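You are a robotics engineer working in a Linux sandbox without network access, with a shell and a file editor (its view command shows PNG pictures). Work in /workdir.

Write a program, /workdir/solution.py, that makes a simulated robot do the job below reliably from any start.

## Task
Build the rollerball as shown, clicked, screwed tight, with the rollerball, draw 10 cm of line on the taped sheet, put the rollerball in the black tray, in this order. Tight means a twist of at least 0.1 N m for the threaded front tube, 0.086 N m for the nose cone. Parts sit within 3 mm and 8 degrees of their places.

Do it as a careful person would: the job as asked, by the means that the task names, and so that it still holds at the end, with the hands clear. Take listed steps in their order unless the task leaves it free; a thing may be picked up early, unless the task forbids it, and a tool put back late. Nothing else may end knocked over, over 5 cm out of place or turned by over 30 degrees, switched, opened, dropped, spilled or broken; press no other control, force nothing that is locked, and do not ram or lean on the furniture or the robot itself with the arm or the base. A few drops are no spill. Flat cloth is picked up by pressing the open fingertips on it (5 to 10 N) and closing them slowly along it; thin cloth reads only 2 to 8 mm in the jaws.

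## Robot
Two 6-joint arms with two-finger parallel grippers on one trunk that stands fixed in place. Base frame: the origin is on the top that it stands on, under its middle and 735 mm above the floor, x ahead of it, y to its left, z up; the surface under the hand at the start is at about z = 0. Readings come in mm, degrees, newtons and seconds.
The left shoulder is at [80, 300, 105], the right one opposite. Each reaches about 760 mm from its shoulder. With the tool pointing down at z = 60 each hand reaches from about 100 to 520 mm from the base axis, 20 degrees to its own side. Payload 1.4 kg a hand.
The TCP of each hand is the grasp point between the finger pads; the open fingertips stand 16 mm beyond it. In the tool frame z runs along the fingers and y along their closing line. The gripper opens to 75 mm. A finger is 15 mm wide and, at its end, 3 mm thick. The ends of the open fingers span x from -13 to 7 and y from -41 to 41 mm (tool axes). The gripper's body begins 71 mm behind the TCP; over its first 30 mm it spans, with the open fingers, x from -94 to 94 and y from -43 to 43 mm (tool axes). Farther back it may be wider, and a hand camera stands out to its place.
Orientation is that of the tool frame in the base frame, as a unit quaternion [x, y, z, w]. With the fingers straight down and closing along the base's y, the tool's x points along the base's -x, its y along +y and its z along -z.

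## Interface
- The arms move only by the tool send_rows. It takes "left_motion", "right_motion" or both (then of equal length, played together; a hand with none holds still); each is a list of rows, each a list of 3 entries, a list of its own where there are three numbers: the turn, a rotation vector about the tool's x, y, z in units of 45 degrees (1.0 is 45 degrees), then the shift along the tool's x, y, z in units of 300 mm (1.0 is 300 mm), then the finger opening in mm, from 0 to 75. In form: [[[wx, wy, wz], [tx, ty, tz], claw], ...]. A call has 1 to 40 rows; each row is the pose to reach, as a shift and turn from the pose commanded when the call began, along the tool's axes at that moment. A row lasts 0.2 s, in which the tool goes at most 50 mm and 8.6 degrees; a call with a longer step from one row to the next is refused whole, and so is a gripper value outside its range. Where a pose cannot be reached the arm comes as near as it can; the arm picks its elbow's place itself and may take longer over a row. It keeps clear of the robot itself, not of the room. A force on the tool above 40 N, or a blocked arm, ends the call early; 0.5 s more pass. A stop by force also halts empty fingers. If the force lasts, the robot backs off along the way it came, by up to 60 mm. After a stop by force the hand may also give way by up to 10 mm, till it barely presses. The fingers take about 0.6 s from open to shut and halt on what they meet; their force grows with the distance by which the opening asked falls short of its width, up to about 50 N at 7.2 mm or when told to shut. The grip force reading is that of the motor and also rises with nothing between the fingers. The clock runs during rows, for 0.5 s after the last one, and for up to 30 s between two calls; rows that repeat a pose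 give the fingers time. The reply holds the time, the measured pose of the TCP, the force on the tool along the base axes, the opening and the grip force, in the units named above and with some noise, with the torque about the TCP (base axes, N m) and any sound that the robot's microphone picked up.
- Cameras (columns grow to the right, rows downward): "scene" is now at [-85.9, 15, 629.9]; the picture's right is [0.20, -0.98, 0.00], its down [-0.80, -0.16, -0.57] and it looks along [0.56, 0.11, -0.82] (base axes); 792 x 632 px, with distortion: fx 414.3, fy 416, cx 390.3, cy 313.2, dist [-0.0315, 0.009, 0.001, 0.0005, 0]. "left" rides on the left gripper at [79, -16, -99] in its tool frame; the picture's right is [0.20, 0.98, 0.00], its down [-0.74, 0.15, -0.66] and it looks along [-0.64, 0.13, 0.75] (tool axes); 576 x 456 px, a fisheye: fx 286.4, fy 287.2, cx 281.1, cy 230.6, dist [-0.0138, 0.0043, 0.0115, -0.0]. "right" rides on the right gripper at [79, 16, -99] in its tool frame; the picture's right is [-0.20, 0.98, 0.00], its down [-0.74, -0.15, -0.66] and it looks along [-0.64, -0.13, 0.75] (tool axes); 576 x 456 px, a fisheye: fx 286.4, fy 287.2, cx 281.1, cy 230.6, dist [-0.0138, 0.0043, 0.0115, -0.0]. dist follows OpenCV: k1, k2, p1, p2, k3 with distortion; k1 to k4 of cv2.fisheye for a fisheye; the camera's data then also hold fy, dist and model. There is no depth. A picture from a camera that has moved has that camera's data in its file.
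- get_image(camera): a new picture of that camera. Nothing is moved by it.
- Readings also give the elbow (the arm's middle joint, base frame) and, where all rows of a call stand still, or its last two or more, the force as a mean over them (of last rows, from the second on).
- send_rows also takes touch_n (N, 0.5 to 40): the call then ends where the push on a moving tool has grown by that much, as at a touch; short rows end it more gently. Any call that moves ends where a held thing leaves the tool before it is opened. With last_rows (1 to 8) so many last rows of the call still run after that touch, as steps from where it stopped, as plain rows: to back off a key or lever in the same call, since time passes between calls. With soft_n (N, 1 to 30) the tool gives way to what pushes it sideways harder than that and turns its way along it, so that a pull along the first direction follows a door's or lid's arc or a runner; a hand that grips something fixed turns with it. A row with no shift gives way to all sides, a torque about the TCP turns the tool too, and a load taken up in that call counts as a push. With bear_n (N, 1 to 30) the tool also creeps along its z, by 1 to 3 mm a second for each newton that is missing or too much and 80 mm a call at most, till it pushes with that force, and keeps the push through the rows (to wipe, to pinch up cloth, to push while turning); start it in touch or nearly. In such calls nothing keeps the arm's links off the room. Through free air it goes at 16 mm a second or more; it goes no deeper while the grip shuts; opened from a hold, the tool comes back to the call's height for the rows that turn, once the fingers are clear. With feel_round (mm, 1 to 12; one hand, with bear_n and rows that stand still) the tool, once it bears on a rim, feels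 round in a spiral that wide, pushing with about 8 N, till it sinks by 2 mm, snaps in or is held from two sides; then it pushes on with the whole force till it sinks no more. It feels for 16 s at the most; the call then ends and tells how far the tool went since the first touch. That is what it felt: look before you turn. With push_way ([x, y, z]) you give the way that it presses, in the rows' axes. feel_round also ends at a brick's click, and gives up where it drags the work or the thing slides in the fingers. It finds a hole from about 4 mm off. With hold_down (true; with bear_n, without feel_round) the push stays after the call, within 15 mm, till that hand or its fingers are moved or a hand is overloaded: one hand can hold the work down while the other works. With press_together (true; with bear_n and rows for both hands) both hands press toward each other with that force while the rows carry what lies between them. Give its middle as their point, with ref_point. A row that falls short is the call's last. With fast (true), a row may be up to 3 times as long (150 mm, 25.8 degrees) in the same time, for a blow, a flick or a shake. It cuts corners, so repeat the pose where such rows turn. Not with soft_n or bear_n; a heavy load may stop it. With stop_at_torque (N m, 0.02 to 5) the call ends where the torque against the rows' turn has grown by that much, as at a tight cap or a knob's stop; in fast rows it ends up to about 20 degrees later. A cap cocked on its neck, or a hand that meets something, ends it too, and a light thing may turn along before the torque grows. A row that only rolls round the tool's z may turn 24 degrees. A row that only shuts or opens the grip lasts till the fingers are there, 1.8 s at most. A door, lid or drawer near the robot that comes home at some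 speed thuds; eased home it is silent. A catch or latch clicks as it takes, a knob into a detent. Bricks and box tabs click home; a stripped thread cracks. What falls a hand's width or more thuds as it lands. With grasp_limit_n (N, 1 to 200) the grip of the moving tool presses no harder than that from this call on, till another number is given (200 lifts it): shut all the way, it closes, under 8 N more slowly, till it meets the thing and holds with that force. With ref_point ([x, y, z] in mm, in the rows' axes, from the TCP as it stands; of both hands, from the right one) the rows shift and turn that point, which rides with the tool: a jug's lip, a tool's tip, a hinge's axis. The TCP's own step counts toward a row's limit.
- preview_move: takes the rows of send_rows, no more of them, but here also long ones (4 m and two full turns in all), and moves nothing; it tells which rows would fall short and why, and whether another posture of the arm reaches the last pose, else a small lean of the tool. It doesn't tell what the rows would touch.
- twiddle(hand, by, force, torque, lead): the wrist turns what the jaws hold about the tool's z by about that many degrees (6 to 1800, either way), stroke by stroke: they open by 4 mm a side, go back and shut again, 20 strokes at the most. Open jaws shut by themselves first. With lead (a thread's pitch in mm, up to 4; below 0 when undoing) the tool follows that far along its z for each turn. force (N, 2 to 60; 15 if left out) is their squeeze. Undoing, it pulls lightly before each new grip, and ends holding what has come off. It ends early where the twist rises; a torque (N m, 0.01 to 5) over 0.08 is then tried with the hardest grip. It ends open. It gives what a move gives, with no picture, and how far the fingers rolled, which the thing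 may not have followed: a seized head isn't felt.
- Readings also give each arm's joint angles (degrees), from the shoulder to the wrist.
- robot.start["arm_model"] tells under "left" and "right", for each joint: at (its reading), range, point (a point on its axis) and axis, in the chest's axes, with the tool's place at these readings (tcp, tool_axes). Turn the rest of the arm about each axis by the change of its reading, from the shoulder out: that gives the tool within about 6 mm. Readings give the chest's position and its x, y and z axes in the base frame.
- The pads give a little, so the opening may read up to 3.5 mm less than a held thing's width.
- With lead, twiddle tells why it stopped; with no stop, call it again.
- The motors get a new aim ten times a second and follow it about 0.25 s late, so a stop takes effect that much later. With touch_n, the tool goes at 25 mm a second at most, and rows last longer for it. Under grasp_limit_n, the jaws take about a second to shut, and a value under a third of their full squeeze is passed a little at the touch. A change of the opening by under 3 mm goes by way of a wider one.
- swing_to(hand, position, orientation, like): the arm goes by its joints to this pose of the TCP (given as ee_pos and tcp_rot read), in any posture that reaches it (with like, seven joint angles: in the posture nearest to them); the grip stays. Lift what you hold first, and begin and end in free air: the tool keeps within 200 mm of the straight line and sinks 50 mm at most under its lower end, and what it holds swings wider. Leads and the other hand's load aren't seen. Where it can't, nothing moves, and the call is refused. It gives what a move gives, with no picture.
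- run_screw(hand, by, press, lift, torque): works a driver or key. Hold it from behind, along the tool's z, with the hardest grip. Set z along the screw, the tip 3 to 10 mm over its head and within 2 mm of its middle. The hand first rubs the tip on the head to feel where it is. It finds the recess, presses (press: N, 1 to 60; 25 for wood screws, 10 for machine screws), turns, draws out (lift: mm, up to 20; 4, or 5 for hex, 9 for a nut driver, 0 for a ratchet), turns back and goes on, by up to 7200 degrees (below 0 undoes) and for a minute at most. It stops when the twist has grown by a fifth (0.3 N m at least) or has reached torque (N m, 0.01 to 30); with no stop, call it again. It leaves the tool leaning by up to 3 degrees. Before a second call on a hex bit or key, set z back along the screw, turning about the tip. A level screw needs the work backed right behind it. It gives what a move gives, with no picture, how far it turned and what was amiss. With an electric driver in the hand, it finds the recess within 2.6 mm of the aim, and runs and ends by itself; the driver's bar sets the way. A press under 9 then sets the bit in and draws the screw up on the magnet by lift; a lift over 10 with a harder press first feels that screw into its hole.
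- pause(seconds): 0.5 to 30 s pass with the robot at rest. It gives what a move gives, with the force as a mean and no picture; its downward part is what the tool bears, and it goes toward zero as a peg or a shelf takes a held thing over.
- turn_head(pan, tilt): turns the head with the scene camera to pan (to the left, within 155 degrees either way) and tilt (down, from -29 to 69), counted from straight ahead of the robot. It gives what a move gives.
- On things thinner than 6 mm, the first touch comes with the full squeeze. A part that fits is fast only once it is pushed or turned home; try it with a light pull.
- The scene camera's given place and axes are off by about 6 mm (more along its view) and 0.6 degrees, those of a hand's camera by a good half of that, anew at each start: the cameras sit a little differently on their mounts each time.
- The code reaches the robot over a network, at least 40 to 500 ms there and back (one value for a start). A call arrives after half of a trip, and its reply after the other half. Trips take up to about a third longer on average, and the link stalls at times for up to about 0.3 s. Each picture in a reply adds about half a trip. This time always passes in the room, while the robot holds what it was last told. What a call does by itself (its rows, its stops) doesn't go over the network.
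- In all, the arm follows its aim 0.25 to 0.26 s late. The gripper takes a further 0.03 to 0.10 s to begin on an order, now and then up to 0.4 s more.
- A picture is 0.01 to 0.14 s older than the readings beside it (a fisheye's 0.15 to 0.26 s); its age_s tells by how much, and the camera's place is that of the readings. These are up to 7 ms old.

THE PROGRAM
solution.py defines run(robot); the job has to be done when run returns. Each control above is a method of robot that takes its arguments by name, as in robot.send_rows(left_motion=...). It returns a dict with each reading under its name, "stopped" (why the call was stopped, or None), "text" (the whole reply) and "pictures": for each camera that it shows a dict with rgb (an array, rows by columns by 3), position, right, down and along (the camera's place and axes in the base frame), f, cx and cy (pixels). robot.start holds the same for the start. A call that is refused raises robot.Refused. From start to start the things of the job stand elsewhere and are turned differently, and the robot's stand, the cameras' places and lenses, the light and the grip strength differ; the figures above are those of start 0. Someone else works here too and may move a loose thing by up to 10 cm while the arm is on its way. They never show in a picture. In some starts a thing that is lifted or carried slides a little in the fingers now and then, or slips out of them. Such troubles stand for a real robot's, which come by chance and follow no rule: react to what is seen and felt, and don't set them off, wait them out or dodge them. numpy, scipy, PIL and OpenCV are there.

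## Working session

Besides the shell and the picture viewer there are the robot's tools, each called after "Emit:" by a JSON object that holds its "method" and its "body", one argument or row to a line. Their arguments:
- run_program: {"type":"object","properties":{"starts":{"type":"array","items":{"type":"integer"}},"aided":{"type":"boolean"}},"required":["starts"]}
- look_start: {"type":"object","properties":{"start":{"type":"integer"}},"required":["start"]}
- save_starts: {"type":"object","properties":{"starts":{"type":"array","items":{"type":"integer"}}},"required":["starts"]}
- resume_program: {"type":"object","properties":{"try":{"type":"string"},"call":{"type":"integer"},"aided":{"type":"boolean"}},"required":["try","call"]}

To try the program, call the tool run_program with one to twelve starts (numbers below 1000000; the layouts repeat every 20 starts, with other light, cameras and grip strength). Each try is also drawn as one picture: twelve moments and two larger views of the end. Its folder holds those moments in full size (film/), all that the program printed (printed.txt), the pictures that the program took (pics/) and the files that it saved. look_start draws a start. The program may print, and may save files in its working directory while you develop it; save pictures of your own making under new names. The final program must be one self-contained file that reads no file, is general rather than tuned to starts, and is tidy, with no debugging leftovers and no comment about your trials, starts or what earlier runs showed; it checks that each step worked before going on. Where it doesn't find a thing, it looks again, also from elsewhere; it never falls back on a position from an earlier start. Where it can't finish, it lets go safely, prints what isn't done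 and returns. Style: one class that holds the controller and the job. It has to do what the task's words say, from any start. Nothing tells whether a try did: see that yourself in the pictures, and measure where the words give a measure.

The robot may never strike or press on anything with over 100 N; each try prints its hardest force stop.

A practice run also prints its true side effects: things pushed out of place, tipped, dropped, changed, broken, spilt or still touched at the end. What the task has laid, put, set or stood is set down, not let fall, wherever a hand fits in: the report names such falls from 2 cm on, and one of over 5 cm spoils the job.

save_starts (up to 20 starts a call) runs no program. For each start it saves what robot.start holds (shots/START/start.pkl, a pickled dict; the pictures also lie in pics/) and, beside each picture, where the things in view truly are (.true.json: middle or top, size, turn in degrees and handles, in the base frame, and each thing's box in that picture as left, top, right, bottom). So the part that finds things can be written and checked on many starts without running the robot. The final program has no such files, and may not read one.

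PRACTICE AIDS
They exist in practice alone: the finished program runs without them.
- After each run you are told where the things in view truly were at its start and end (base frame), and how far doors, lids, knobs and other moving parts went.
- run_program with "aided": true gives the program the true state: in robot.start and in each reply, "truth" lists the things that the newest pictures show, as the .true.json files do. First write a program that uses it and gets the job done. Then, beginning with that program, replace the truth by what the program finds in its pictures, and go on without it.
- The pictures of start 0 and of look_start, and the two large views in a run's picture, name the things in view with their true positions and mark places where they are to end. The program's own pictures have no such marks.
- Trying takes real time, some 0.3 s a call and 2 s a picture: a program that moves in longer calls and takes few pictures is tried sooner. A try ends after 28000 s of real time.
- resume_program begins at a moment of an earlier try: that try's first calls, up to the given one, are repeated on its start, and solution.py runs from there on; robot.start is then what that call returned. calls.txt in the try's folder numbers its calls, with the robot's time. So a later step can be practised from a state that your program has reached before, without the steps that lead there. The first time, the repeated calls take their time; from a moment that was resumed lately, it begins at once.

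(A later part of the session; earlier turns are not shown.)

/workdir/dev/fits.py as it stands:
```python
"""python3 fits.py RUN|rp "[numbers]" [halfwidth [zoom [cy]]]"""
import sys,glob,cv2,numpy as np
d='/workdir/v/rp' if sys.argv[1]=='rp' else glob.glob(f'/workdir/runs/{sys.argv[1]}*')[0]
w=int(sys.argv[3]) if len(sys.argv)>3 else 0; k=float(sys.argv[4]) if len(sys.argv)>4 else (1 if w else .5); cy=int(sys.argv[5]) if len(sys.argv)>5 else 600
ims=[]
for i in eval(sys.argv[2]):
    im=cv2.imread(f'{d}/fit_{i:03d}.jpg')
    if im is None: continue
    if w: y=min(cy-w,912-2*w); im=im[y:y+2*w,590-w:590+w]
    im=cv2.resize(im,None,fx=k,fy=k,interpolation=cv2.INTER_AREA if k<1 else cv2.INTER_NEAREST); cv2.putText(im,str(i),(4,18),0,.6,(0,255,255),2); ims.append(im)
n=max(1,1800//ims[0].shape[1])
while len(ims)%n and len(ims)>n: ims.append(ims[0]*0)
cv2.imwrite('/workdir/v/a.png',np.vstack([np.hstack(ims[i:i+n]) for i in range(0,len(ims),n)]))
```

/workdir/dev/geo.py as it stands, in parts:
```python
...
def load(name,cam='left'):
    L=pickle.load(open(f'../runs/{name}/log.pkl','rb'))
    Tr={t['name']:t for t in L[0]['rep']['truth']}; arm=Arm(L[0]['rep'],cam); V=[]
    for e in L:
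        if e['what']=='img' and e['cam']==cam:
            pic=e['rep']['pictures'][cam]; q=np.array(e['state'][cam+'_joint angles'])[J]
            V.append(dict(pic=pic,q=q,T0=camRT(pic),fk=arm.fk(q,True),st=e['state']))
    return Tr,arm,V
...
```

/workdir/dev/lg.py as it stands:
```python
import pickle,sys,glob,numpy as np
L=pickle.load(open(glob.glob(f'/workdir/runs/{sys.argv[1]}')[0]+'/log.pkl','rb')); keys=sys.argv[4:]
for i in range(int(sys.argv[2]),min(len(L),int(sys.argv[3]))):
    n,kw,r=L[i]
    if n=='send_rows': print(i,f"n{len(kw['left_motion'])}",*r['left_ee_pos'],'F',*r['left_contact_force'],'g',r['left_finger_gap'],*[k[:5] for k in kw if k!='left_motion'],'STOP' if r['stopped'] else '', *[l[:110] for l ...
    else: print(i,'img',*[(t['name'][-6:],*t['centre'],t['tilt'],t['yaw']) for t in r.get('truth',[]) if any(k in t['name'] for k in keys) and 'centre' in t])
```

Emit:
{"method": "run_program", "body": {
  "starts": [880,881,882,883,884,886,887,889,891,892,894,859],
  "aided": true
}}

```text
start 880: the program ran to its end; ended at 779 s after 452 calls; force stops 0; side effects: none; picture: runs/043_start880/film.png
truly, at the start (base frame, mm): brass balance weight middle [238.0, 306.0, 36.0], turned -120.0 degrees; red band middle [304.0, 419.0, 29.0], turned -120.0 degrees; black grip sleeve middle [305.0, 317.0, 39.0], turned -120.0 degrees; white ring middle [282.0, 381.0, 29.0], turned -120.0 degrees; ink refill middle [349.0, 393.0, 68.0], turned -120.0 degrees; threaded front tube middle [327.0, 355.0, 52.0], turned -120.0 degrees; nose cone middle [260.0, 344.0, 39.0], turned -120.0 degrees; rollerball middle [270.0, 160.0, 54.0], turned -90.0 degrees; taped sheet middle [290.0, 25.0, 0.0], its own corners [[202.0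, 87.0, 0.0], [202.0, -37.0, 0.0], [378.0, -37.0, 0.0], [378.0, 87.0, 0.0]], 100% lying open; tray top [421.0, 91.0, 4.0], turned -92.0 degrees; square water flask middle [420.0, -330.0, 31.0], turned -90.0 degrees; flask cap middle [420.0, -260.0, 8.0], turned -90.0 degrees; pen parts board middle [293.0, 349.0, 18.0], turned -120.0 degrees; mixing dish middle [420.0, -410.0, 9.0], turned -90.0 degrees; paint caddy middle [275.0, -340.0, 14.0], turned -90.0 degrees; leaflet middle [585.0, 228.0, 133.0], turned -91.0 degrees
truly, at the end (base frame, mm): red band middle [424.0, 91.0, 14.0], turned -180.0 degrees; black grip sleeve middle [423.0, 62.0, 14.0], turned -180.0 degrees; white ring middle [423.0, 47.0, 14.0], turned -180.0 degrees; threaded front tube middle [423.0, 62.0, 14.0], turned -3.0 degrees; nose cone middle [422.0, 32.0, 14.0], turned -2.0 degrees; rollerball middle [424.0, 123.0, 15.0], turned 179.0 degrees; taped sheet middle [290.0, 25.0, 0.0], its own corners [[202.0, 87.0, 0.0], [202.0, -37.0, 0.0], [378.0, -37.0, 0.0], [378.0, 87.0, 0.0]], 100% lying open; tray top [423.0, 90.0, 4.0], turned -92.0 degrees; square water flask middle [420.0, -330.0, 31.0], turned -90.0 degrees; flask cap middle [420.0, -260.0, 8.0], turned -90.0 degrees; mixing dish middle [420.0, -410.0, 9.0], turned -90.0 degrees; paint caddy middle [275.0, -340.0, 14.0], turned -90.0 degrees; medium blue brush middle [323.0, -152.0, 18.0], turned -90.0 degrees; black tray middle [423.0, 90.0, 8.0], turned -92.0 degrees; leaflet middle [585.0, 228.0, 133.0], turned -91.0 degrees; thin red brush middle [323.0, -116.0, 17.0], turned -90.0 degrees
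Trouble: stood black grip sleeve c 224.
NOTE  -> eeve c 225 [274. 277.  37.] S ([271.0, 160.0, 181.0], 1, -155.0)
Trouble: stood nose cone c 315.
NOTE  -> cone c 316 [274. 276.  35.] S ([270.0, 161.0, 179.0], 2, -155.0)
line 124
The job is done.
calls 453 pics 79 t 779.2 cpu 66 real 1860

start 881: the program ran to its end; ended at 794 s after 465 calls; force stops 0; side effects: none; picture: runs/043_start881/film.png
truly, at the start (base frame, mm): brass balance weight middle [361.0, 309.0, 36.0], turned -89.0 degrees; red band middle [360.0, 441.0, 29.0], turned -89.0 degrees; black grip sleeve middle [413.0, 354.0, 39.0], turned -89.0 degrees; white ring middle [360.0, 397.0, 29.0], turned -89.0 degrees; ink refill middle [412.0, 442.0, 68.0], turned -89.0 degrees; threaded front tube middle [412.0, 398.0, 52.0], turned -89.0 degrees; nose cone middle [361.0, 353.0, 39.0], turned -89.0 degrees; rollerball middle [270.0, 160.0, 54.0], turned -90.0 degrees; taped sheet middle [290.0, 25.0, 0.0], its own corners [[202.0, 87.0, 0.0], [202.0, -37.0, 0.0], [378.0, -37.0, 0.0], [378.0, 87.0, 0.0]], 100% lying open; tray top [430.0, 85.0, 4.0], turned -82.0 degrees; square water flask middle [420.0, -330.0, 31.0], turned -90.0 degrees; flask cap middle [420.0, -260.0, 8.0], turned -90.0 degrees; pen parts board middle [387.0, 375.0, 18.0], turned -89.0 degrees; mixing dish middle [420.0, -410.0, 9.0], turned -90.0 degrees; paint caddy middle [275.0, -340.0, 14.0], turned -90.0 degrees; medium blue brush middle [323.0, -152.0, 18.0], turned -90.0 degrees
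truly, at the end (base frame, mm): red band middle [431.0, 87.0, 14.0], turned -172.0 degrees; black grip sleeve middle [435.0, 58.0, 14.0], turned -172.0 degrees; white ring middle [437.0, 43.0, 14.0], turned -172.0 degrees; threaded front tube middle [435.0, 59.0, 14.0], turned -172.0 degrees; nose cone middle [439.0, 28.0, 14.0], turned -172.0 degrees; rollerball middle [426.0, 119.0, 14.0], turned -172.0 degrees; taped sheet middle [290.0, 25.0, 0.0], its own corners [[202.0, 87.0, 0.0], [202.0, -37.0, 0.0], [378.0, -37.0, 0.0], [378.0, 87.0, 0.0]], 100% lying open; tray top [431.0, 85.0, 4.0], turned -82.0 degrees; square water flask middle [420.0, -330.0, 31.0], turned -90.0 degrees; flask cap middle [420.0, -260.0, 8.0], turned -90.0 degrees; mixing dish middle [420.0, -410.0, 9.0], turned -90.0 degrees; paint caddy middle [275.0, -340.0, 14.0], turned -90.0 degrees; medium blue brush middle [323.0, -152.0, 18.0], turned -90.0 degrees; black tray middle [431.0, 85.0, 8.0], turned -82.0 degrees; thin red brush middle [323.0, -116.0, 17.0], turned -90.0 degrees; brush rest middle [303.0, -115.0, 9.0], turned -90.0 degrees
Trouble: stood brass weight c 86.
NOTE  -> ight c 87 [424. 310.  30.] S ([269.0, 161.0, 179.0], 0, -122.0)
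Trouble: stood threaded front tube c 173.
NOTE  -> tube c 174 [422. 312.  47.] S ([269.0, 161.0, 192.0], 1, -122.0)
line 140
The job is done.
calls 466 pics 78 t 793.5 cpu 75 real 1896

start 882: the program ran to its end; ended at 757 s after 474 calls; force stops 0; side effects: none; picture: runs/043_start882/film.png
truly, at the start (base frame, mm): brass balance weight middle [232.0, 296.0, 36.0], turned -97.0 degrees; red band middle [249.0, 427.0, 29.0], turned -97.0 degrees; black grip sleeve middle [289.0, 333.0, 39.0], turned -97.0 degrees; white ring middle [243.0, 383.0, 29.0], turned -97.0 degrees; ink refill middle [300.0, 420.0, 68.0], turned -97.0 degrees; threaded front tube middle [295.0, 376.0, 52.0], turned -97.0 degrees; nose cone middle [238.0, 339.0, 39.0], turned -97.0 degrees; rollerball middle [270.0, 160.0, 54.0], turned -90.0 degrees; taped sheet middle [290.0, 25.0, 0.0], its own corners [[202.0, 87.0, 0.0], [202.0, -37.0, 0.0], [378.0, -37.0, 0.0], [378.0, 87.0, 0.0]], 100% lying open; tray top [435.0, 188.0, 4.0], turned -79.0 degrees; square water flask middle [420.0, -330.0, 31.0], turned -90.0 degrees; flask cap middle [420.0, -260.0, 8.0], turned -90.0 degrees; mixing dish middle [420.0, -410.0, 9.0], turned -90.0 degrees; black tray middle [435.0, 188.0, 8.0], turned -79.0 degrees; paint caddy middle [275.0, -340.0, 14.0], turned -90.0 degrees; pen parts board middle [266.0, 358.0, 18.0], turned -97.0 degrees
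truly, at the end (base frame, mm): red band middle [434.0, 186.0, 14.0], turned -169.0 degrees; black grip sleeve middle [440.0, 157.0, 14.0], turned -168.0 degrees; white ring middle [443.0, 142.0, 14.0], turned -169.0 degrees; threaded front tube middle [440.0, 158.0, 14.0], turned -167.0 degrees; nose cone middle [446.0, 127.0, 14.0], turned -164.0 degrees; rollerball middle [428.0, 218.0, 15.0], turned -169.0 degrees; taped sheet middle [290.0, 25.0, 0.0], its own corners [[202.0, 87.0, 0.0], [202.0, -37.0, 0.0], [378.0, -37.0, 0.0], [378.0, 87.0, 0.0]], 100% lying open; tray top [435.0, 188.0, 4.0], turned -79.0 degrees; square water flask middle [420.0, -330.0, 31.0], turned -90.0 degrees; flask cap middle [420.0, -260.0, 8.0], turned -90.0 degrees; mixing dish middle [420.0, -410.0, 9.0], turned -90.0 degrees; paint caddy middle [275.0, -340.0, 14.0], turned -90.0 degrees; black tray middle [435.0, 188.0, 8.0], turned -79.0 degrees; medium blue brush middle [323.0, -152.0, 18.0], turned -90.0 degrees; thin red brush middle [323.0, -116.0, 17.0], turned -90.0 degrees; brush rest middle [303.0, -115.0, 9.0], turned -90.0 degrees
Trouble: stood brass weight c 88.
NOTE  -> ight c 89 [304. 289.  32.] S ([269.0, 161.0, 179.0], 1, -148.0)
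Trouble: stood nose cone c 330.
NOTE  -> cone c 331 [302. 289.  36.] S ([269.0, 161.0, 180.0], 2, -118.0)
line 122
The job is done.
calls 475 pics 84 t 757.4 cpu 81 real 1730

start 883: the program ran to its end; ended at 695 s after 428 calls; force stops 0; side effects: none; picture: runs/043_start883/film.png
truly, at the start (base frame, mm): brass balance weight middle [239.0, 289.0, 36.0], turned -119.0 degrees; red band middle [304.0, 404.0, 29.0], turned -119.0 degrees; black grip sleeve middle [306.0, 302.0, 39.0], turned -119.0 degrees; white ring middle [282.0, 366.0, 29.0], turned -119.0 degrees; ink refill middle [349.0, 379.0, 68.0], turned -119.0 degrees; threaded front tube middle [328.0, 341.0, 52.0], turned -119.0 degrees; nose cone middle [261.0, 327.0, 39.0], turned -119.0 degrees; rollerball middle [270.0, 160.0, 54.0], turned -90.0 degrees; taped sheet middle [290.0, 25.0, 0.0], its own corners [[202.0, 87.0, 0.0], [202.0, -37.0, 0.0], [378.0, -37.0, 0.0], [378.0, 87.0, 0.0]], 100% lying open; tray top [453.0, 102.0, 4.0], turned -89.0 degrees; square water flask middle [420.0, -330.0, 31.0], turned -90.0 degrees; flask cap middle [420.0, -260.0, 8.0], turned -90.0 degrees; pen parts board middle [294.0, 334.0, 18.0], turned -119.0 degrees; mixing dish middle [420.0, -410.0, 9.0], turned -90.0 degrees; paint caddy middle [275.0, -340.0, 14.0], turned -90.0 degrees; medium blue brush middle [323.0, -152.0, 18.0], turned -90.0 degrees
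truly, at the end (base frame, mm): red band middle [452.0, 102.0, 14.0], turned -179.0 degrees; black grip sleeve middle [453.0, 73.0, 14.0], turned -179.0 degrees; white ring middle [453.0, 58.0, 14.0], turned -179.0 degrees; threaded front tube middle [453.0, 73.0, 14.0], turned -179.0 degrees; nose cone middle [454.0, 43.0, 14.0], turned -179.0 degrees; rollerball middle [451.0, 134.0, 14.0], turned -179.0 degrees; taped sheet middle [290.0, 25.0, 0.0], its own corners [[202.0, 87.0, 0.0], [202.0, -37.0, 0.0], [378.0, -37.0, 0.0], [378.0, 87.0, 0.0]], 100% lying open; tray top [453.0, 102.0, 4.0], turned -89.0 degrees; square water flask middle [420.0, -330.0, 31.0], turned -90.0 degrees; flask cap middle [420.0, -260.0, 8.0], turned -90.0 degrees; mixing dish middle [420.0, -410.0, 9.0], turned -90.0 degrees; paint caddy middle [275.0, -340.0, 14.0], turned -90.0 degrees; medium blue brush middle [323.0, -152.0, 18.0], turned -90.0 degrees; black tray middle [453.0, 102.0, 8.0], turned -89.0 degrees; thin red brush middle [323.0, -116.0, 17.0], turned -90.0 degrees; brush rest middle [303.0, -115.0, 9.0], turned -90.0 degrees
Trouble: stood threaded front tube c 135.
NOTE  -> tube c 136 [275. 271.  49.] S ([269.0, 160.0, 193.0], 0, -153.0)
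Trouble: stood black grip sleeve c 240.
NOTE  -> eeve c 241 [276. 270.  37.] S ([269.0, 160.0, 181.0], 0, -153.0)
line 128
The job is done.
calls 429 pics 76 t 694.7 cpu 65 real 1660

start 884: the program ran to its end; ended at 835 s after 452 calls; force stops 0; side effects: none; picture: runs/043_start884/film.png
truly, at the start (base frame, mm): brass balance weight middle [269.0, 351.0, 36.0], turned -55.0 degrees; red band middle [194.0, 460.0, 29.0], turned -55.0 degrees; black grip sleeve middle [287.0, 417.0, 39.0], turned -55.0 degrees; white ring middle [219.0, 424.0, 29.0], turned -55.0 degrees; ink refill middle [236.0, 490.0, 68.0], turned -55.0 degrees; threaded front tube middle [261.0, 453.0, 52.0], turned -55.0 degrees; nose cone middle [244.0, 388.0, 39.0], turned -55.0 degrees; rollerball middle [270.0, 210.0, 54.0], turned -90.0 degrees; taped sheet middle [290.0, 75.0, 0.0], its own corners [[202.0, 137.0, 0.0], [202.0, 13.0, 0.0], [378.0, 13.0, 0.0], [378.0, 137.0, 0.0]], 100% lying open; tray top [441.0, 240.0, 4.0], turned -104.0 degrees; square water flask middle [420.0, -280.0, 31.0], turned -90.0 degrees; mixing dish middle [420.0, -360.0, 9.0], turned -90.0 degrees; black tray middle [441.0, 240.0, 8.0], turned -104.0 degrees; flask cap middle [420.0, -210.0, 8.0], turned -90.0 degrees; paint caddy middle [275.0, -290.0, 14.0], turned -90.0 degrees; pen parts board middle [253.0, 420.0, 18.0], turned -55.0 degrees
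truly, at the end (base frame, mm): red band middle [442.0, 237.0, 14.0], turned 166.0 degrees; black grip sleeve middle [435.0, 209.0, 14.0], turned 166.0 degrees; white ring middle [431.0, 194.0, 15.0], turned 166.0 degrees; threaded front tube middle [435.0, 210.0, 14.0], turned 166.0 degrees; nose cone middle [427.0, 180.0, 14.0], turned 166.0 degrees; rollerball middle [450.0, 269.0, 14.0], turned 166.0 degrees; taped sheet middle [290.0, 75.0, 0.0], its own corners [[202.0, 137.0, 0.0], [202.0, 13.0, 0.0], [378.0, 13.0, 0.0], [378.0, 137.0, 0.0]], 100% lying open; tray top [441.0, 240.0, 4.0], turned -104.0 degrees; square water flask middle [420.0, -280.0, 31.0], turned -90.0 degrees; mixing dish middle [420.0, -360.0, 9.0], turned -90.0 degrees; flask cap middle [420.0, -210.0, 8.0], turned -90.0 degrees; paint caddy middle [275.0, -290.0, 14.0], turned -90.0 degrees; black tray middle [441.0, 240.0, 8.0], turned -104.0 degrees; medium blue brush middle [323.0, -102.0, 18.0], turned -90.0 degrees; leaflet middle [644.0, -295.0, 133.0], turned -90.0 degrees; leaflet middle [616.0, 218.0, 133.0], turned -90.0 degrees
Trouble: stood brass weight c 86.
NOTE  -> ight c 87 [310. 387.  36.] S ([268.0, 211.0, 179.0], 0, -77.0)
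Trouble: stood threaded front tube c 174.
NOTE  -> tube c 175 [310. 389.  51.] S ([269.0, 210.0, 192.0], 1, -87.0)
line 126
The job is done.
calls 453 pics 81 t 835.0 cpu 79 real 1865

start 886: the program ran to its end; ended at 766 s after 441 calls; force stops 0; side effects: none; picture: runs/043_start886/film.png
truly, at the start (base frame, mm): brass balance weight middle [256.0, 262.0, 36.0], turned -119.0 degrees; red band middle [321.0, 377.0, 29.0], turned -119.0 degrees; black grip sleeve middle [323.0, 275.0, 39.0], turned -119.0 degrees; white ring middle [299.0, 339.0, 29.0], turned -119.0 degrees; ink refill middle [366.0, 351.0, 68.0], turned -119.0 degrees; threaded front tube middle [344.0, 313.0, 52.0], turned -119.0 degrees; nose cone middle [277.0, 300.0, 39.0], turned -119.0 degrees; rollerball middle [270.0, 110.0, 54.0], turned -90.0 degrees; taped sheet middle [290.0, -25.0, 0.0], its own corners [[202.0, 37.0, 0.0], [202.0, -87.0, 0.0], [378.0, -87.0, 0.0], [378.0, 37.0, 0.0]], 100% lying open; tray top [470.0, -32.0, 4.0], turned -92.0 degrees; flask cap middle [420.0, -310.0, 8.0], turned -90.0 degrees; square water flask middle [420.0, -380.0, 31.0], turned -90.0 degrees; pen parts board middle [311.0, 307.0, 18.0], turned -119.0 degrees; medium blue brush middle [323.0, -202.0, 18.0], turned -90.0 degrees; paint caddy middle [275.0, -390.0, 14.0], turned -90.0 degrees; thin red brush middle [323.0, -166.0, 17.0], turned -90.0 degrees
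truly, at the end (base frame, mm): red band middle [470.0, -40.0, 14.0], turned -4.0 degrees; black grip sleeve middle [468.0, -69.0, 14.0], turned -4.0 degrees; white ring middle [467.0, -85.0, 14.0], turned -4.0 degrees; threaded front tube middle [468.0, -69.0, 14.0], turned -4.0 degrees; nose cone middle [466.0, -100.0, 14.0], turned -4.0 degrees; rollerball middle [472.0, -8.0, 14.0], turned 176.0 degrees; taped sheet middle [290.0, -25.0, 0.0], its own corners [[202.0, 37.0, 0.0], [202.0, -87.0, 0.0], [378.0, -87.0, 0.0], [378.0, 37.0, 0.0]], 100% lying open; tray top [471.0, -32.0, 4.0], turned -92.0 degrees; flask cap middle [420.0, -310.0, 8.0], turned -90.0 degrees; square water flask middle [420.0, -380.0, 31.0], turned -90.0 degrees; medium blue brush middle [323.0, -202.0, 18.0], turned -90.0 degrees; paint caddy middle [275.0, -390.0, 14.0], turned -90.0 degrees; thin red brush middle [323.0, -166.0, 17.0], turned -90.0 degrees; mixing dish middle [420.0, -460.0, 9.0], turned -90.0 degrees; brush rest middle [303.0, -165.0, 9.0], turned -90.0 degrees; thick black brush middle [323.0, -130.0, 19.0], turned -90.0 degrees
Trouble: stood red band c 122.
NOTE  -> band c 123 [305. 240.  25.] S ([269.0, 111.0, 170.0], 0, -161.0)
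Trouble: stood white ring c 284.
NOTE  -> ring c 285 [305. 239.  23.] S ([270.0, 111.0, 171.0], 0, -158.0)
line 126
The job is done.
calls 442 pics 80 t 766.1 cpu 69 real 1779

start 887: the program ran to its end; ended at 722 s after 458 calls; force stops 0; side effects: none; picture: runs/043_start887/film.png
truly, at the start (base frame, mm): brass balance weight middle [309.0, 268.0, 36.0], turned -102.0 degrees; red band middle [337.0, 397.0, 29.0], turned -102.0 degrees; black grip sleeve middle [369.0, 300.0, 39.0], turned -102.0 degrees; white ring middle [327.0, 354.0, 29.0], turned -102.0 degrees; ink refill middle [388.0, 386.0, 68.0], turned -102.0 degrees; threaded front tube middle [378.0, 343.0, 52.0], turned -102.0 degrees; nose cone middle [318.0, 311.0, 39.0], turned -102.0 degrees; rollerball middle [220.0, 110.0, 54.0], turned -90.0 degrees; taped sheet middle [240.0, -25.0, 0.0], its own corners [[152.0, 37.0, 0.0], [152.0, -87.0, 0.0], [328.0, -87.0, 0.0], [328.0, 37.0, 0.0]], 100% lying open; tray top [413.0, -5.0, 4.0], turned -96.0 degrees; flask cap middle [370.0, -310.0, 8.0], turned -90.0 degrees; pen parts board middle [348.0, 327.0, 18.0], turned -102.0 degrees; square water flask middle [370.0, -380.0, 31.0], turned -90.0 degrees; leaflet middle [574.0, 198.0, 133.0], turned -90.0 degrees; medium blue brush middle [273.0, -202.0, 18.0], turned -90.0 degrees; mixing dish middle [370.0, -460.0, 9.0], turned -90.0 degrees
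truly, at the end (base frame, mm): red band middle [414.0, -4.0, 14.0], turned 173.0 degrees; black grip sleeve middle [411.0, -32.0, 14.0], turned -7.0 degrees; white ring middle [409.0, -48.0, 14.0], turned -7.0 degrees; threaded front tube middle [411.0, -32.0, 14.0], turned -7.0 degrees; nose cone middle [407.0, -63.0, 14.0], turned -7.0 degrees; rollerball middle [418.0, 29.0, 14.0], turned 173.0 degrees; taped sheet middle [240.0, -25.0, 0.0], its own corners [[152.0, 37.0, 0.0], [152.0, -87.0, 0.0], [328.0, -87.0, 0.0], [328.0, 37.0, 0.0]], 100% lying open; tray top [413.0, -5.0, 4.0], turned -96.0 degrees; flask cap middle [370.0, -310.0, 8.0], turned -90.0 degrees; square water flask middle [370.0, -380.0, 31.0], turned -90.0 degrees; medium blue brush middle [273.0, -202.0, 18.0], turned -90.0 degrees; mixing dish middle [370.0, -460.0, 9.0], turned -90.0 degrees; leaflet middle [594.0, -395.0, 133.0], turned -90.0 degrees; thin red brush middle [273.0, -166.0, 17.0], turned -90.0 degrees; paint caddy middle [225.0, -390.0, 14.0], turned -90.0 degrees; brush rest middle [253.0, -165.0, 9.0], turned -90.0 degrees
Trouble: stood brass weight c 83.
NOTE  -> ight c 84 [355. 257.  30.] S ([220.0, 110.0, 177.0], 1, -146.0)
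Trouble: stood red band c 137.
NOTE  -> band c 138 [353. 259.  22.] S ([220.0, 111.0, 171.0], 1, -122.0)
line 122
The job is done.
calls 459 pics 85 t 721.7 cpu 76 real 1784

start 889: the program ran to its end; ended at 886 s after 442 calls; force stops 0; side effects: none; picture: runs/043_start889/film.png
truly, at the start (base frame, mm): brass balance weight middle [262.0, 273.0, 36.0], turned -53.0 degrees; black grip sleeve middle [277.0, 339.0, 39.0], turned -53.0 degrees; white ring middle [209.0, 343.0, 29.0], turned -53.0 degrees; ink refill middle [224.0, 410.0, 68.0], turned -53.0 degrees; threaded front tube middle [251.0, 375.0, 52.0], turned -53.0 degrees; nose cone middle [235.0, 308.0, 39.0], turned -53.0 degrees; rollerball middle [270.0, 160.0, 54.0], turned -90.0 degrees; taped sheet middle [290.0, 25.0, 0.0], its own corners [[202.0, 87.0, 0.0], [202.0, -37.0, 0.0], [378.0, -37.0, 0.0], [378.0, 87.0, 0.0]], 100% lying open; tray top [427.0, 71.0, 4.0], turned -84.0 degrees; square water flask middle [420.0, -330.0, 31.0], turned -90.0 degrees; flask cap middle [420.0, -260.0, 8.0], turned -90.0 degrees; mixing dish middle [420.0, -410.0, 9.0], turned -90.0 degrees; paint caddy middle [275.0, -340.0, 14.0], turned -90.0 degrees; pen parts board middle [243.0, 341.0, 18.0], turned -53.0 degrees; medium blue brush middle [323.0, -152.0, 18.0], turned -90.0 degrees; thin red brush middle [323.0, -116.0, 17.0], turned -90.0 degrees
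truly, at the end (base frame, mm): red band middle [428.0, 68.0, 14.0], turned -174.0 degrees; black grip sleeve middle [431.0, 39.0, 14.0], turned -174.0 degrees; white ring middle [432.0, 24.0, 14.0], turned -174.0 degrees; threaded front tube middle [430.0, 39.0, 14.0], turned -174.0 degrees; nose cone middle [434.0, 9.0, 14.0], turned -174.0 degrees; rollerball middle [424.0, 100.0, 14.0], turned -174.0 degrees; taped sheet middle [290.0, 25.0, 0.0], its own corners [[202.0, 87.0, 0.0], [202.0, -37.0, 0.0], [378.0, -37.0, 0.0], [378.0, 87.0, 0.0]], 100% lying open; tray top [427.0, 71.0, 4.0], turned -84.0 degrees; square water flask middle [420.0, -330.0, 31.0], turned -90.0 degrees; flask cap middle [420.0, -260.0, 8.0], turned -90.0 degrees; mixing dish middle [420.0, -410.0, 9.0], turned -90.0 degrees; paint caddy middle [275.0, -340.0, 14.0], turned -90.0 degrees; medium blue brush middle [323.0, -152.0, 18.0], turned -90.0 degrees; black tray middle [427.0, 71.0, 8.0], turned -84.0 degrees; leaflet middle [598.0, 160.0, 133.0], turned -87.0 degrees; thin red brush middle [323.0, -116.0, 17.0], turned -90.0 degrees
Trouble: stood brass weight c 83.
NOTE  -> ight c 84 [308. 305.  35.] S ([267.0, 162.0, 180.0], 0, -79.0)
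Trouble: stood red band c 134.
NOTE  -> band c 135 [307. 305.  27.] S ([267.0, 161.0, 172.0], 2, -66.0)
line 108
The job is done.
calls 443 pics 82 t 886.2 cpu 71 real 1920

start 891: the program ran to its end; ended at 832 s after 455 calls; force stops 0; side effects: none; picture: runs/043_start891/film.png
truly, at the start (base frame, mm): brass balance weight middle [259.0, 283.0, 36.0], turned -50.0 degrees; black grip sleeve middle [271.0, 350.0, 39.0], turned -50.0 degrees; white ring middle [203.0, 350.0, 29.0], turned -50.0 degrees; ink refill middle [215.0, 417.0, 68.0], turned -50.0 degrees; threaded front tube middle [243.0, 383.0, 52.0], turned -50.0 degrees; nose cone middle [231.0, 316.0, 39.0], turned -50.0 degrees; rollerball middle [270.0, 160.0, 54.0], turned -90.0 degrees; taped sheet middle [290.0, 25.0, 0.0], its own corners [[202.0, 87.0, 0.0], [202.0, -37.0, 0.0], [378.0, -37.0, 0.0], [378.0, 87.0, 0.0]], 100% lying open; tray top [447.0, 148.0, 4.0], turned -90.0 degrees; square water flask middle [420.0, -330.0, 31.0], turned -90.0 degrees; flask cap middle [420.0, -260.0, 8.0], turned -90.0 degrees; mixing dish middle [420.0, -410.0, 9.0], turned -90.0 degrees; paint caddy middle [275.0, -340.0, 14.0], turned -90.0 degrees; black tray middle [447.0, 148.0, 8.0], turned -90.0 degrees; pen parts board middle [237.0, 350.0, 18.0], turned -50.0 degrees; medium blue brush middle [323.0, -152.0, 18.0], turned -90.0 degrees
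truly, at the end (base frame, mm): red band middle [446.0, 145.0, 14.0], turned 180.0 degrees; black grip sleeve middle [446.0, 116.0, 14.0], turned 180.0 degrees; white ring middle [446.0, 101.0, 14.0], turned 180.0 degrees; threaded front tube middle [446.0, 116.0, 14.0], turned 180.0 degrees; nose cone middle [446.0, 86.0, 14.0], turned 180.0 degrees; rollerball middle [446.0, 177.0, 14.0], turned 180.0 degrees; taped sheet middle [290.0, 25.0, 0.0], its own corners [[202.0, 87.0, 0.0], [202.0, -37.0, 0.0], [378.0, -37.0, 0.0], [378.0, 87.0, 0.0]], 100% lying open; tray top [447.0, 148.0, 4.0], turned -90.0 degrees; square water flask middle [420.0, -330.0, 31.0], turned -90.0 degrees; flask cap middle [420.0, -260.0, 8.0], turned -90.0 degrees; mixing dish middle [420.0, -410.0, 9.0], turned -90.0 degrees; paint caddy middle [275.0, -340.0, 14.0], turned -90.0 degrees; black tray middle [447.0, 148.0, 8.0], turned -90.0 degrees; medium blue brush middle [323.0, -152.0, 18.0], turned -90.0 degrees; thin red brush middle [323.0, -116.0, 17.0], turned -90.0 degrees; brush rest middle [303.0, -115.0, 9.0], turned -90.0 degrees
Trouble: stood red band c 112.
NOTE  -> band c 113 [276. 319.  25.] S ([268.0, 162.0, 172.0], 0, -78.0)
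Trouble: stood threaded front tube c 173.
NOTE  -> tube c 174 [272. 318.  50.] S ([270.0, 161.0, 191.0], 1, -77.0)
line 126
The job is done.
calls 456 pics 85 t 832.1 cpu 71 real 1923

start 892: the program ran to its end; ended at 857 s after 477 calls; force stops 0; side effects: none; picture: runs/043_start892/film.png
truly, at the start (base frame, mm): brass balance weight middle [281.0, 253.0, 36.0], turned -72.0 degrees; red band middle [240.0, 378.0, 29.0], turned -72.0 degrees; black grip sleeve middle [316.0, 311.0, 39.0], turned -72.0 degrees; white ring middle [253.0, 336.0, 29.0], turned -72.0 degrees; ink refill middle [289.0, 394.0, 68.0], turned -72.0 degrees; threaded front tube middle [303.0, 352.0, 52.0], turned -72.0 degrees; nose cone middle [267.0, 294.0, 39.0], turned -72.0 degrees; rollerball middle [220.0, 110.0, 54.0], turned -90.0 degrees; taped sheet middle [240.0, -25.0, 0.0], its own corners [[152.0, 37.0, 0.0], [152.0, -87.0, 0.0], [328.0, -87.0, 0.0], [328.0, 37.0, 0.0]], 100% lying open; tray top [422.0, 8.0, 4.0], turned -90.0 degrees; flask cap middle [370.0, -310.0, 8.0], turned -90.0 degrees; square water flask middle [370.0, -380.0, 31.0], turned -90.0 degrees; pen parts board middle [285.0, 323.0, 18.0], turned -72.0 degrees; medium blue brush middle [273.0, -202.0, 18.0], turned -90.0 degrees; mixing dish middle [370.0, -460.0, 9.0], turned -90.0 degrees; leaflet middle [594.0, -395.0, 133.0], turned -90.0 degrees
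truly, at the end (base frame, mm): red band middle [421.0, 4.0, 14.0], turned -180.0 degrees; black grip sleeve middle [421.0, -25.0, 14.0], turned -180.0 degrees; white ring middle [421.0, -40.0, 15.0], turned -180.0 degrees; threaded front tube middle [421.0, -24.0, 14.0], turned -180.0 degrees; nose cone middle [421.0, -55.0, 14.0], turned -180.0 degrees; rollerball middle [421.0, 37.0, 14.0], turned -180.0 degrees; taped sheet middle [240.0, -25.0, 0.0], its own corners [[152.0, 37.0, 0.0], [152.0, -87.0, 0.0], [328.0, -87.0, 0.0], [328.0, 37.0, 0.0]], 100% lying open; tray top [422.0, 8.0, 4.0], turned -90.0 degrees; flask cap middle [370.0, -310.0, 8.0], turned -90.0 degrees; square water flask middle [370.0, -380.0, 31.0], turned -90.0 degrees; medium blue brush middle [273.0, -202.0, 18.0], turned -90.0 degrees; mixing dish middle [370.0, -460.0, 9.0], turned -90.0 degrees; leaflet middle [594.0, -395.0, 133.0], turned -90.0 degrees; thin red brush middle [273.0, -166.0, 17.0], turned -90.0 degrees; paint caddy middle [225.0, -390.0, 14.0], turned -90.0 degrees; brush rest middle [253.0, -165.0, 9.0], turned -90.0 degrees
Trouble: stood threaded front tube c 185.
NOTE  -> tube c 186 [331. 278.  49.] S ([219.0, 112.0, 193.0], 1, -122.0)
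Trouble: stood black grip sleeve c 293.
NOTE  -> eeve c 294 [331. 278.  37.] S ([220.0, 110.0, 180.0], 1, -121.0)
line 128
The job is done.
calls 478 pics 92 t 857.2 cpu 78 real 1940

start 894: the program ran to its end; ended at 800 s after 526 calls; force stops 1, the hardest at 40 N; side effects: none; picture: runs/043_start894/film.png
truly, at the start (base frame, mm): brass balance weight middle [267.0, 278.0, 36.0], turned -77.0 degrees; red band middle [237.0, 407.0, 29.0], turned -77.0 degrees; black grip sleeve middle [308.0, 332.0, 39.0], turned -77.0 degrees; white ring middle [247.0, 364.0, 29.0], turned -77.0 degrees; ink refill middle [288.0, 418.0, 68.0], turned -77.0 degrees; threaded front tube middle [298.0, 375.0, 52.0], turned -77.0 degrees; nose cone middle [257.0, 321.0, 39.0], turned -77.0 degrees; rollerball middle [270.0, 160.0, 54.0], turned -90.0 degrees; taped sheet middle [290.0, 25.0, 0.0], its own corners [[202.0, 87.0, 0.0], [202.0, -37.0, 0.0], [378.0, -37.0, 0.0], [378.0, 87.0, 0.0]], 100% lying open; tray top [452.0, 132.0, 4.0], turned -88.0 degrees; square water flask middle [420.0, -330.0, 31.0], turned -90.0 degrees; flask cap middle [420.0, -260.0, 8.0], turned -90.0 degrees; pen parts board middle [278.0, 348.0, 18.0], turned -77.0 degrees; mixing dish middle [420.0, -410.0, 9.0], turned -90.0 degrees; paint caddy middle [275.0, -340.0, 14.0], turned -90.0 degrees; medium blue brush middle [323.0, -152.0, 18.0], turned -90.0 degrees
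truly, at the end (base frame, mm): red band middle [450.0, 132.0, 15.0], turned -178.0 degrees; black grip sleeve middle [452.0, 104.0, 14.0], turned -178.0 degrees; white ring middle [453.0, 88.0, 14.0], turned -178.0 degrees; threaded front tube middle [452.0, 104.0, 14.0], turned -178.0 degrees; nose cone middle [453.0, 73.0, 14.0], turned -178.0 degrees; rollerball middle [449.0, 165.0, 14.0], turned -178.0 degrees; taped sheet middle [290.0, 25.0, 1.0], its own corners [[202.0, 87.0, 0.0], [202.0, -37.0, 0.0], [378.0, -37.0, 0.0], [378.0, 87.0, 0.0]], 100% lying open; tray top [452.0, 132.0, 4.0], turned -88.0 degrees; square water flask middle [420.0, -330.0, 31.0], turned -90.0 degrees; flask cap middle [420.0, -260.0, 8.0], turned -90.0 degrees; mixing dish middle [420.0, -410.0, 9.0], turned -90.0 degrees; paint caddy middle [275.0, -340.0, 14.0], turned -90.0 degrees; medium blue brush middle [323.0, -152.0, 18.0], turned -90.0 degrees; black tray middle [452.0, 132.0, 8.0], turned -88.0 degrees; thin red brush middle [323.0, -116.0, 17.0], turned -90.0 degrees; brush rest middle [303.0, -115.0, 9.0], turned -90.0 degrees
Trouble: stood threaded front tube c 153.
NOTE  -> tube c 154 [306. 291.  48.] S ([269.0, 161.0, 192.0], 1, -112.0)
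Trouble: stood white ring c 308.
NOTE  -> ring c 309 [304. 291.  24.] S ([269.0, 162.0, 170.0], 0, -91.0)
line 28
Trouble: only 28 mm of the line show.
NOTE  -> ball c 483 [347. -44.  93.] -1 ([328.0, -40.0, 102.0], 69, -53.0)
Trouble: the arm has no room for a step.
NOTE  -> ball c 484 [344. -43. 112.] 0 ([328.0, -40.0, 102.0], 69, -53.0)
line 126
The job is done.
calls 527 pics 95 t 800.3 cpu 82 real 2076

start 859: the program ran to its end; ended at 790 s after 441 calls; force stops 0; side effects: none; picture: runs/043_start859/film.png
truly, at the start (base frame, mm): brass balance weight middle [177.0, 444.0, 36.0], turned -124.0 degrees; red band middle [251.0, 554.0, 29.0], turned -124.0 degrees; black grip sleeve middle [244.0, 452.0, 39.0], turned -124.0 degrees; white ring middle [226.0, 517.0, 29.0], turned -124.0 degrees; ink refill middle [294.0, 524.0, 68.0], turned -124.0 degrees; threaded front tube middle [269.0, 488.0, 52.0], turned -124.0 degrees; nose cone middle [201.0, 481.0, 39.0], turned -124.0 degrees; rollerball middle [270.0, 360.0, 54.0], turned -90.0 degrees; taped sheet middle [290.0, 225.0, 0.0], its own corners [[202.0, 287.0, 0.0], [202.0, 163.0, 0.0], [378.0, 163.0, 0.0], [378.0, 287.0, 0.0]], 100% lying open; tray top [458.0, 268.0, 4.0], turned -88.0 degrees; mixing dish middle [420.0, -210.0, 9.0], turned -90.0 degrees; pen parts board middle [235.0, 484.0, 18.0], turned -124.0 degrees; square water flask middle [420.0, -130.0, 31.0], turned -90.0 degrees; paint caddy middle [275.0, -140.0, 14.0], turned -90.0 degrees; flask cap middle [420.0, -60.0, 8.0], turned -90.0 degrees; leaflet middle [644.0, -145.0, 133.0], turned -90.0 degrees
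truly, at the end (base frame, mm): red band middle [455.0, 267.0, 14.0], turned -178.0 degrees; black grip sleeve middle [456.0, 238.0, 14.0], turned -178.0 degrees; white ring middle [456.0, 223.0, 14.0], turned -178.0 degrees; threaded front tube middle [456.0, 239.0, 14.0], turned 2.0 degrees; nose cone middle [457.0, 208.0, 14.0], turned 2.0 degrees; rollerball middle [454.0, 299.0, 14.0], turned -178.0 degrees; taped sheet middle [290.0, 225.0, 0.0], its own corners [[202.0, 287.0, 0.0], [202.0, 163.0, 0.0], [378.0, 163.0, 0.0], [378.0, 287.0, 0.0]], 100% lying open; tray top [458.0, 268.0, 4.0], turned -88.0 degrees; mixing dish middle [420.0, -210.0, 9.0], turned -90.0 degrees; square water flask middle [420.0, -130.0, 31.0], turned -90.0 degrees; black tray middle [458.0, 268.0, 8.0], turned -88.0 degrees; paint caddy middle [275.0, -140.0, 14.0], turned -90.0 degrees; leaflet middle [621.0, 397.0, 133.0], turned -93.0 degrees; flask cap middle [420.0, -60.0, 8.0], turned -90.0 degrees; pen parts board middle [235.0, 484.0, 18.0], turned -124.0 degrees; leaflet middle [644.0, -145.0, 133.0], turned -90.0 degrees
Trouble: stood brass weight c 83.
NOTE  -> ight c 84 [224. 415.  34.] S ([271.0, 360.0, 177.0], 2, -110.0)
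Trouble: stood white ring c 276.
NOTE  -> ring c 277 [224. 414.  26.] S ([271.0, 361.0, 170.0], 1, -109.0)
line 116
The job is done.
calls 442 pics 81 t 789.7 cpu 68 real 1758
```

```bash
cd /workdir/dev; cp -r src src_v10; python3 lg.py 043_start894 450 512 rollerball; tail -22 /workdir/runs/043_start894/out.txt; timeout 300 python3 lines.py 043
```

```text
450 n2 259.8 152.5 76.9 F 0.7 -1.6 0.4 g 43.4 touch 
451 n3 259.5 151.7 77.1 F 0.8 -1.4 -0.7 g 18.6 grasp 
452 n6 259.3 153.2 115.0 F 0.3 -0.4 -2.2 g 18.6 
453 img ('erball', 269.0, 162.0, 92.0, 1, -89.0)
454 n23 287.7 53.9 106.8 F -0.3 3.1 -0.9 g 18.6 
455 n3 287.9 40.4 94.6 F 0.1 3.6 -0.9 g 18.6 
456 n2 288.8 40.2 69.4 F 0.1 -0.4 0.7 g 18.6 
457 n2 288.4 39.1 38.8 F 0.6 0.0 0.3 g 18.6 touch 
458 n2 289.2 40.8 24.2 F 0.1 -2.4 0.7 g 18.6 touch STOP
459 n2 289.5 41.3 24.1 F -0.1 -2.0 -0.1 g 18.6 touch STOP
460 n3 290.8 42.1 28.7 F -0.5 -3.0 0.0 g 27.6 grasp STOP heard: thud stopped in row 2 (left hand): the force on the tool passed its limit at 40 N (the readings are from after the 
461 n3 290.7 42.1 28.7 F 0.8 -1.8 0.1 g 27.6 grasp 
462 n13 304.1 48.6 27.1 F -0.4 2.1 0.3 g 27.6 
463 img ('erball', 292.0, 40.0, 10.0, 90, 131.0)
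464 n2 301.2 47.0 28.6 F 1.0 -0.4 -1.0 g 27.6 
465 n2 300.2 45.9 26.6 F -1.6 0.8 -0.7 g 27.6 touch STOP
466 n2 300.7 47.4 25.1 F 0.6 -0.5 0.7 g 27.6 touch 
467 n3 300.8 47.1 24.9 F 0.1 -0.4 1.8 g 19.8 grasp 
468 n6 300.6 47.8 63.7 F 1.5 -1.3 -2.1 g 19.8 
469 n3 298.7 47.2 98.9 F 1.0 0.1 -2.0 g 19.8 
470 img ('erball', 288.0, 41.0, 83.0, 90, 133.0)
471 n18 225.8 23.7 152.6 F 1.0 1.5 -0.6 g 19.5 
472 img ('erball', 244.0, 34.0, 126.0, 167, 82.0)
473 n3 226.3 23.9 163.7 F -0.6 -2.6 -1.1 g 19.5 
474 n2 227.7 23.5 140.8 F -1.4 0.2 -1.9 g 19.5 touch STOP
475 n2 227.9 23.2 134.7 F 0.0 0.4 -1.4 g 19.5 touch STOP
476 n2 228.2 23.2 134.6 F -0.8 2.0 -2.3 g 19.5 touch STOP
477 n30 349.9 23.8 106.9 F -0.6 0.6 1.5 g 17.1 bear_ push_ 
478 n3 351.3 23.7 132.6 F 0.5 -0.5 -1.7 g 17.1 
479 n23 319.4 100.8 100.7 F -0.5 -0.4 -1.5 g 17.1 
480 n5 309.0 90.7 116.7 F -1.6 0.1 -1.7 g 17.1 
481 img ('erball', 325.0, 98.0, 100.0, 70, -54.0)
482 n6 309.7 -50.9 122.0 F 4.0 -4.9 0.9 g 17.1 
483 img ('erball', 328.0, -40.0, 102.0, 69, -53.0)
484 img ('erball', 328.0, -40.0, 102.0, 69, -53.0)
485 img ('erball', 328.0, -40.0, 102.0, 69, -53.0)
486 n21 306.7 53.8 99.7 F 1.2 -2.3 0.8 g 17.1 
487 n2 307.4 53.8 77.3 F 0.1 0.3 -0.7 g 17.1 
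488 n3 309.1 53.5 47.3 F -0.2 -0.1 0.9 g 17.1 touch 
489 n2 309.3 53.9 38.9 F -2.2 2.6 -1.4 g 17.1 touch STOP
490 n2 310.6 55.2 37.3 F -0.2 0.3 -1.2 g 17.1 touch STOP
491 n2 309.8 54.8 36.6 F -0.2 0.9 -1.3 g 17.1 touch STOP
492 n2 310.1 54.2 35.3 F 0.0 2.6 -0.7 g 17.1 touch STOP
493 n2 310.1 54.8 35.1 F -0.8 0.7 -0.5 g 17.1 touch STOP
494 n3 310.2 52.3 35.4 F -1.2 0.8 -0.1 g 28.2 grasp 
495 n13 303.6 49.2 25.4 F -4.3 2.2 0.0 g 28.2 
496 img ('erball', 307.0, 58.0, 11.0, 91, 132.0)
497 n2 300.9 47.5 25.9 F 1.9 -0.3 -1.4 g 28.2 
498 n2 298.6 47.7 22.9 F 2.8 -0.9 0.4 g 28.2 touch 
499 n3 298.7 47.8 22.9 F 0.7 -0.3 2.2 g 17.4 grasp 
500 n6 298.8 46.5 62.6 F -0.3 -0.9 -1.9 g 17.4 
501 n3 298.6 46.3 97.0 F -1.0 0.7 -2.2 g 17.4 
502 img ('erball', 305.0, 56.0, 85.0, 91, 133.0)
503 n17 225.3 49.1 142.8 F 0.5 -1.3 -0.1 g 17.4 
504 img ('erball', 244.0, 61.0, 139.0, 172, 54.0)
505 n2 224.9 47.2 144.6 F 0.0 2.1 -1.0 g 17.4 
506 n2 224.2 47.8 120.8 F -0.2 -0.1 0.3 g 17.4 touch 
507 n2 225.0 48.2 112.6 F 0.3 0.8 0.1 g 17.4 touch STOP
508 n2 225.1 47.5 112.8 F -0.4 0.2 -0.8 g 17.4 touch STOP
509 n30 350.0 48.1 115.6 F -2.6 -0.6 5.7 g 17.4 bear_ push_ 
510 n3 350.0 46.2 139.3 F -0.5 -1.1 -1.7 g 17.4 
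511 n23 317.2 130.3 100.1 F -0.8 1.0 -1.7 g 17.4 
  held rball c 453 fit 106 [44.6 -0.7 38.9] 54.8 18.6 
  held rball c 470 fit 108 [36.6 -0.9 -6.2] 114.4 19.8 
  held rball c 472 fit 109 [30.2 -0.8 -0. ] 107.3 19.5 
line 28
Trouble: only 28 mm of the line show.
  recover rollerball c 483 fit 111 held
NOTE  -> ball c 483 [347. -44.  93.] -1 ([328.0, -40.0, 102.0], 69, -53.0)
  held rball c 484 fit 112 [33.7 -0.3 19. ] 77.8 17.1 
Trouble: the arm has no room for a step.
  recover rollerball c 484 fit 112 held
NOTE  -> ball c 484 [344. -43. 112.] 0 ([328.0, -40.0, 102.0], 69, -53.0)
  held rball c 485 fit 113 [33.7 -0.3 19.2] 77.5 17.1 
  held rball c 502 fit 115 [ 45.2   0.  -15.9] 120.1 17.4 
  held rball c 504 fit 116 [ 45.4  -0.1 -16.5] 120.6 17.4 
line 126
The line is 126 mm long.
  tray [441.95 128.63   0.25] 91.2 0.74
  held rball c 518 fit 120 [ 45.6   0.1 -16.4] 120.3 17.4 
  tray [438.71 128.53  -0.33] 91.5 0.73
  tray [440.33 128.18   0.23] 89.7 0.64
The job is done.
calls 527 pics 95 t 800.3 cpu 82 real 2076
859 [[75], [81], [86]]
880 [[123], [108], [79]]
881 [[]]
882 [[125], [59], []]
883 [[110], [36]]
884 [[46], [], []]
886 [[127], [118], [39]]
887 [[122]]
889 [[34]]
891 [[], []]
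892 [[27], []]
894 [[], []]
```

```bash
cd /workdir/dev; python3 - <<'E'
import pickle
L=pickle.load(open('/workdir/runs/043_start894/log.pkl','rb'))
for i in (458,459,460): print(i,L[i][2]['text'].replace('\n',' | ')[:330], [l for l in L[i][2]['text'].split('\n') if 'stop' in l or 'heard' in l]); print()
E
python3 fits.py 043_start894 "[105,106,107,108,109,110,112,114]" 300 .74
```

```text
458 time: 679.3 | left_ee_pos: [289.2, 40.8, 24.2] | left_tcp_rot: [0.887, 0.352, 0.289, -0.077] | left_contact_force: [0.1, -2.4, 0.7] | left_moment: [0.02, 0.04, 0.03] | left_finger_gap: 18.6 | left_gripper_force: 56.6 | left_joint angles: [69.6, 31.3, 0.0, 101.3, 58.2, 123.3, -63.9] | left_elbow: [114.9, 153.0, 331.0] | right_ee_ ["stopped in row 1 (left hand): the force on the tool changed by as much as was asked; the commanded pose now lies on the row's line, as far along as the tool got"]

459 time: 680.4 | left_ee_pos: [289.5, 41.3, 24.1] | left_tcp_rot: [0.885, 0.351, 0.293, -0.081] | left_contact_force: [-0.1, -2.0, -0.1] | left_moment: [0.07, -0.05, -0.01] | left_finger_gap: 18.6 | left_gripper_force: 57.3 | left_joint angles: [69.7, 31.9, 0.0, 100.9, 58.8, 123.8, -63.5] | left_elbow: [115.1, 150.9, 328.9] | right ["stopped in row 2 (left hand): the force on the tool changed by as much as was asked; the commanded pose now lies on the row's line, as far along as the tool got"]

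460 time: 681.3 | left_ee_pos: [290.8, 42.1, 28.7] | left_tcp_rot: [0.884, 0.349, 0.302, -0.08] | left_contact_force: [-0.5, -3.0, 0.0] | left_mean force: [-0.07, -2.98, 1.63] | left_moment: [-0.01, 0.03, 0.0] | left_finger_gap: 27.6 | left_gripper_force: 0.0 | left_joint angles: [69.7, 31.5, 0.0, 100.9, 59.2, 124.7, -63.5] | left_e ['heard: thud', 'stops so far: 1, the hardest at 40 N', 'stopped in row 2 (left hand): the force on the tool passed its limit at 40 N (the readings are from after the stop); the commanded pose is now the measured one']
```

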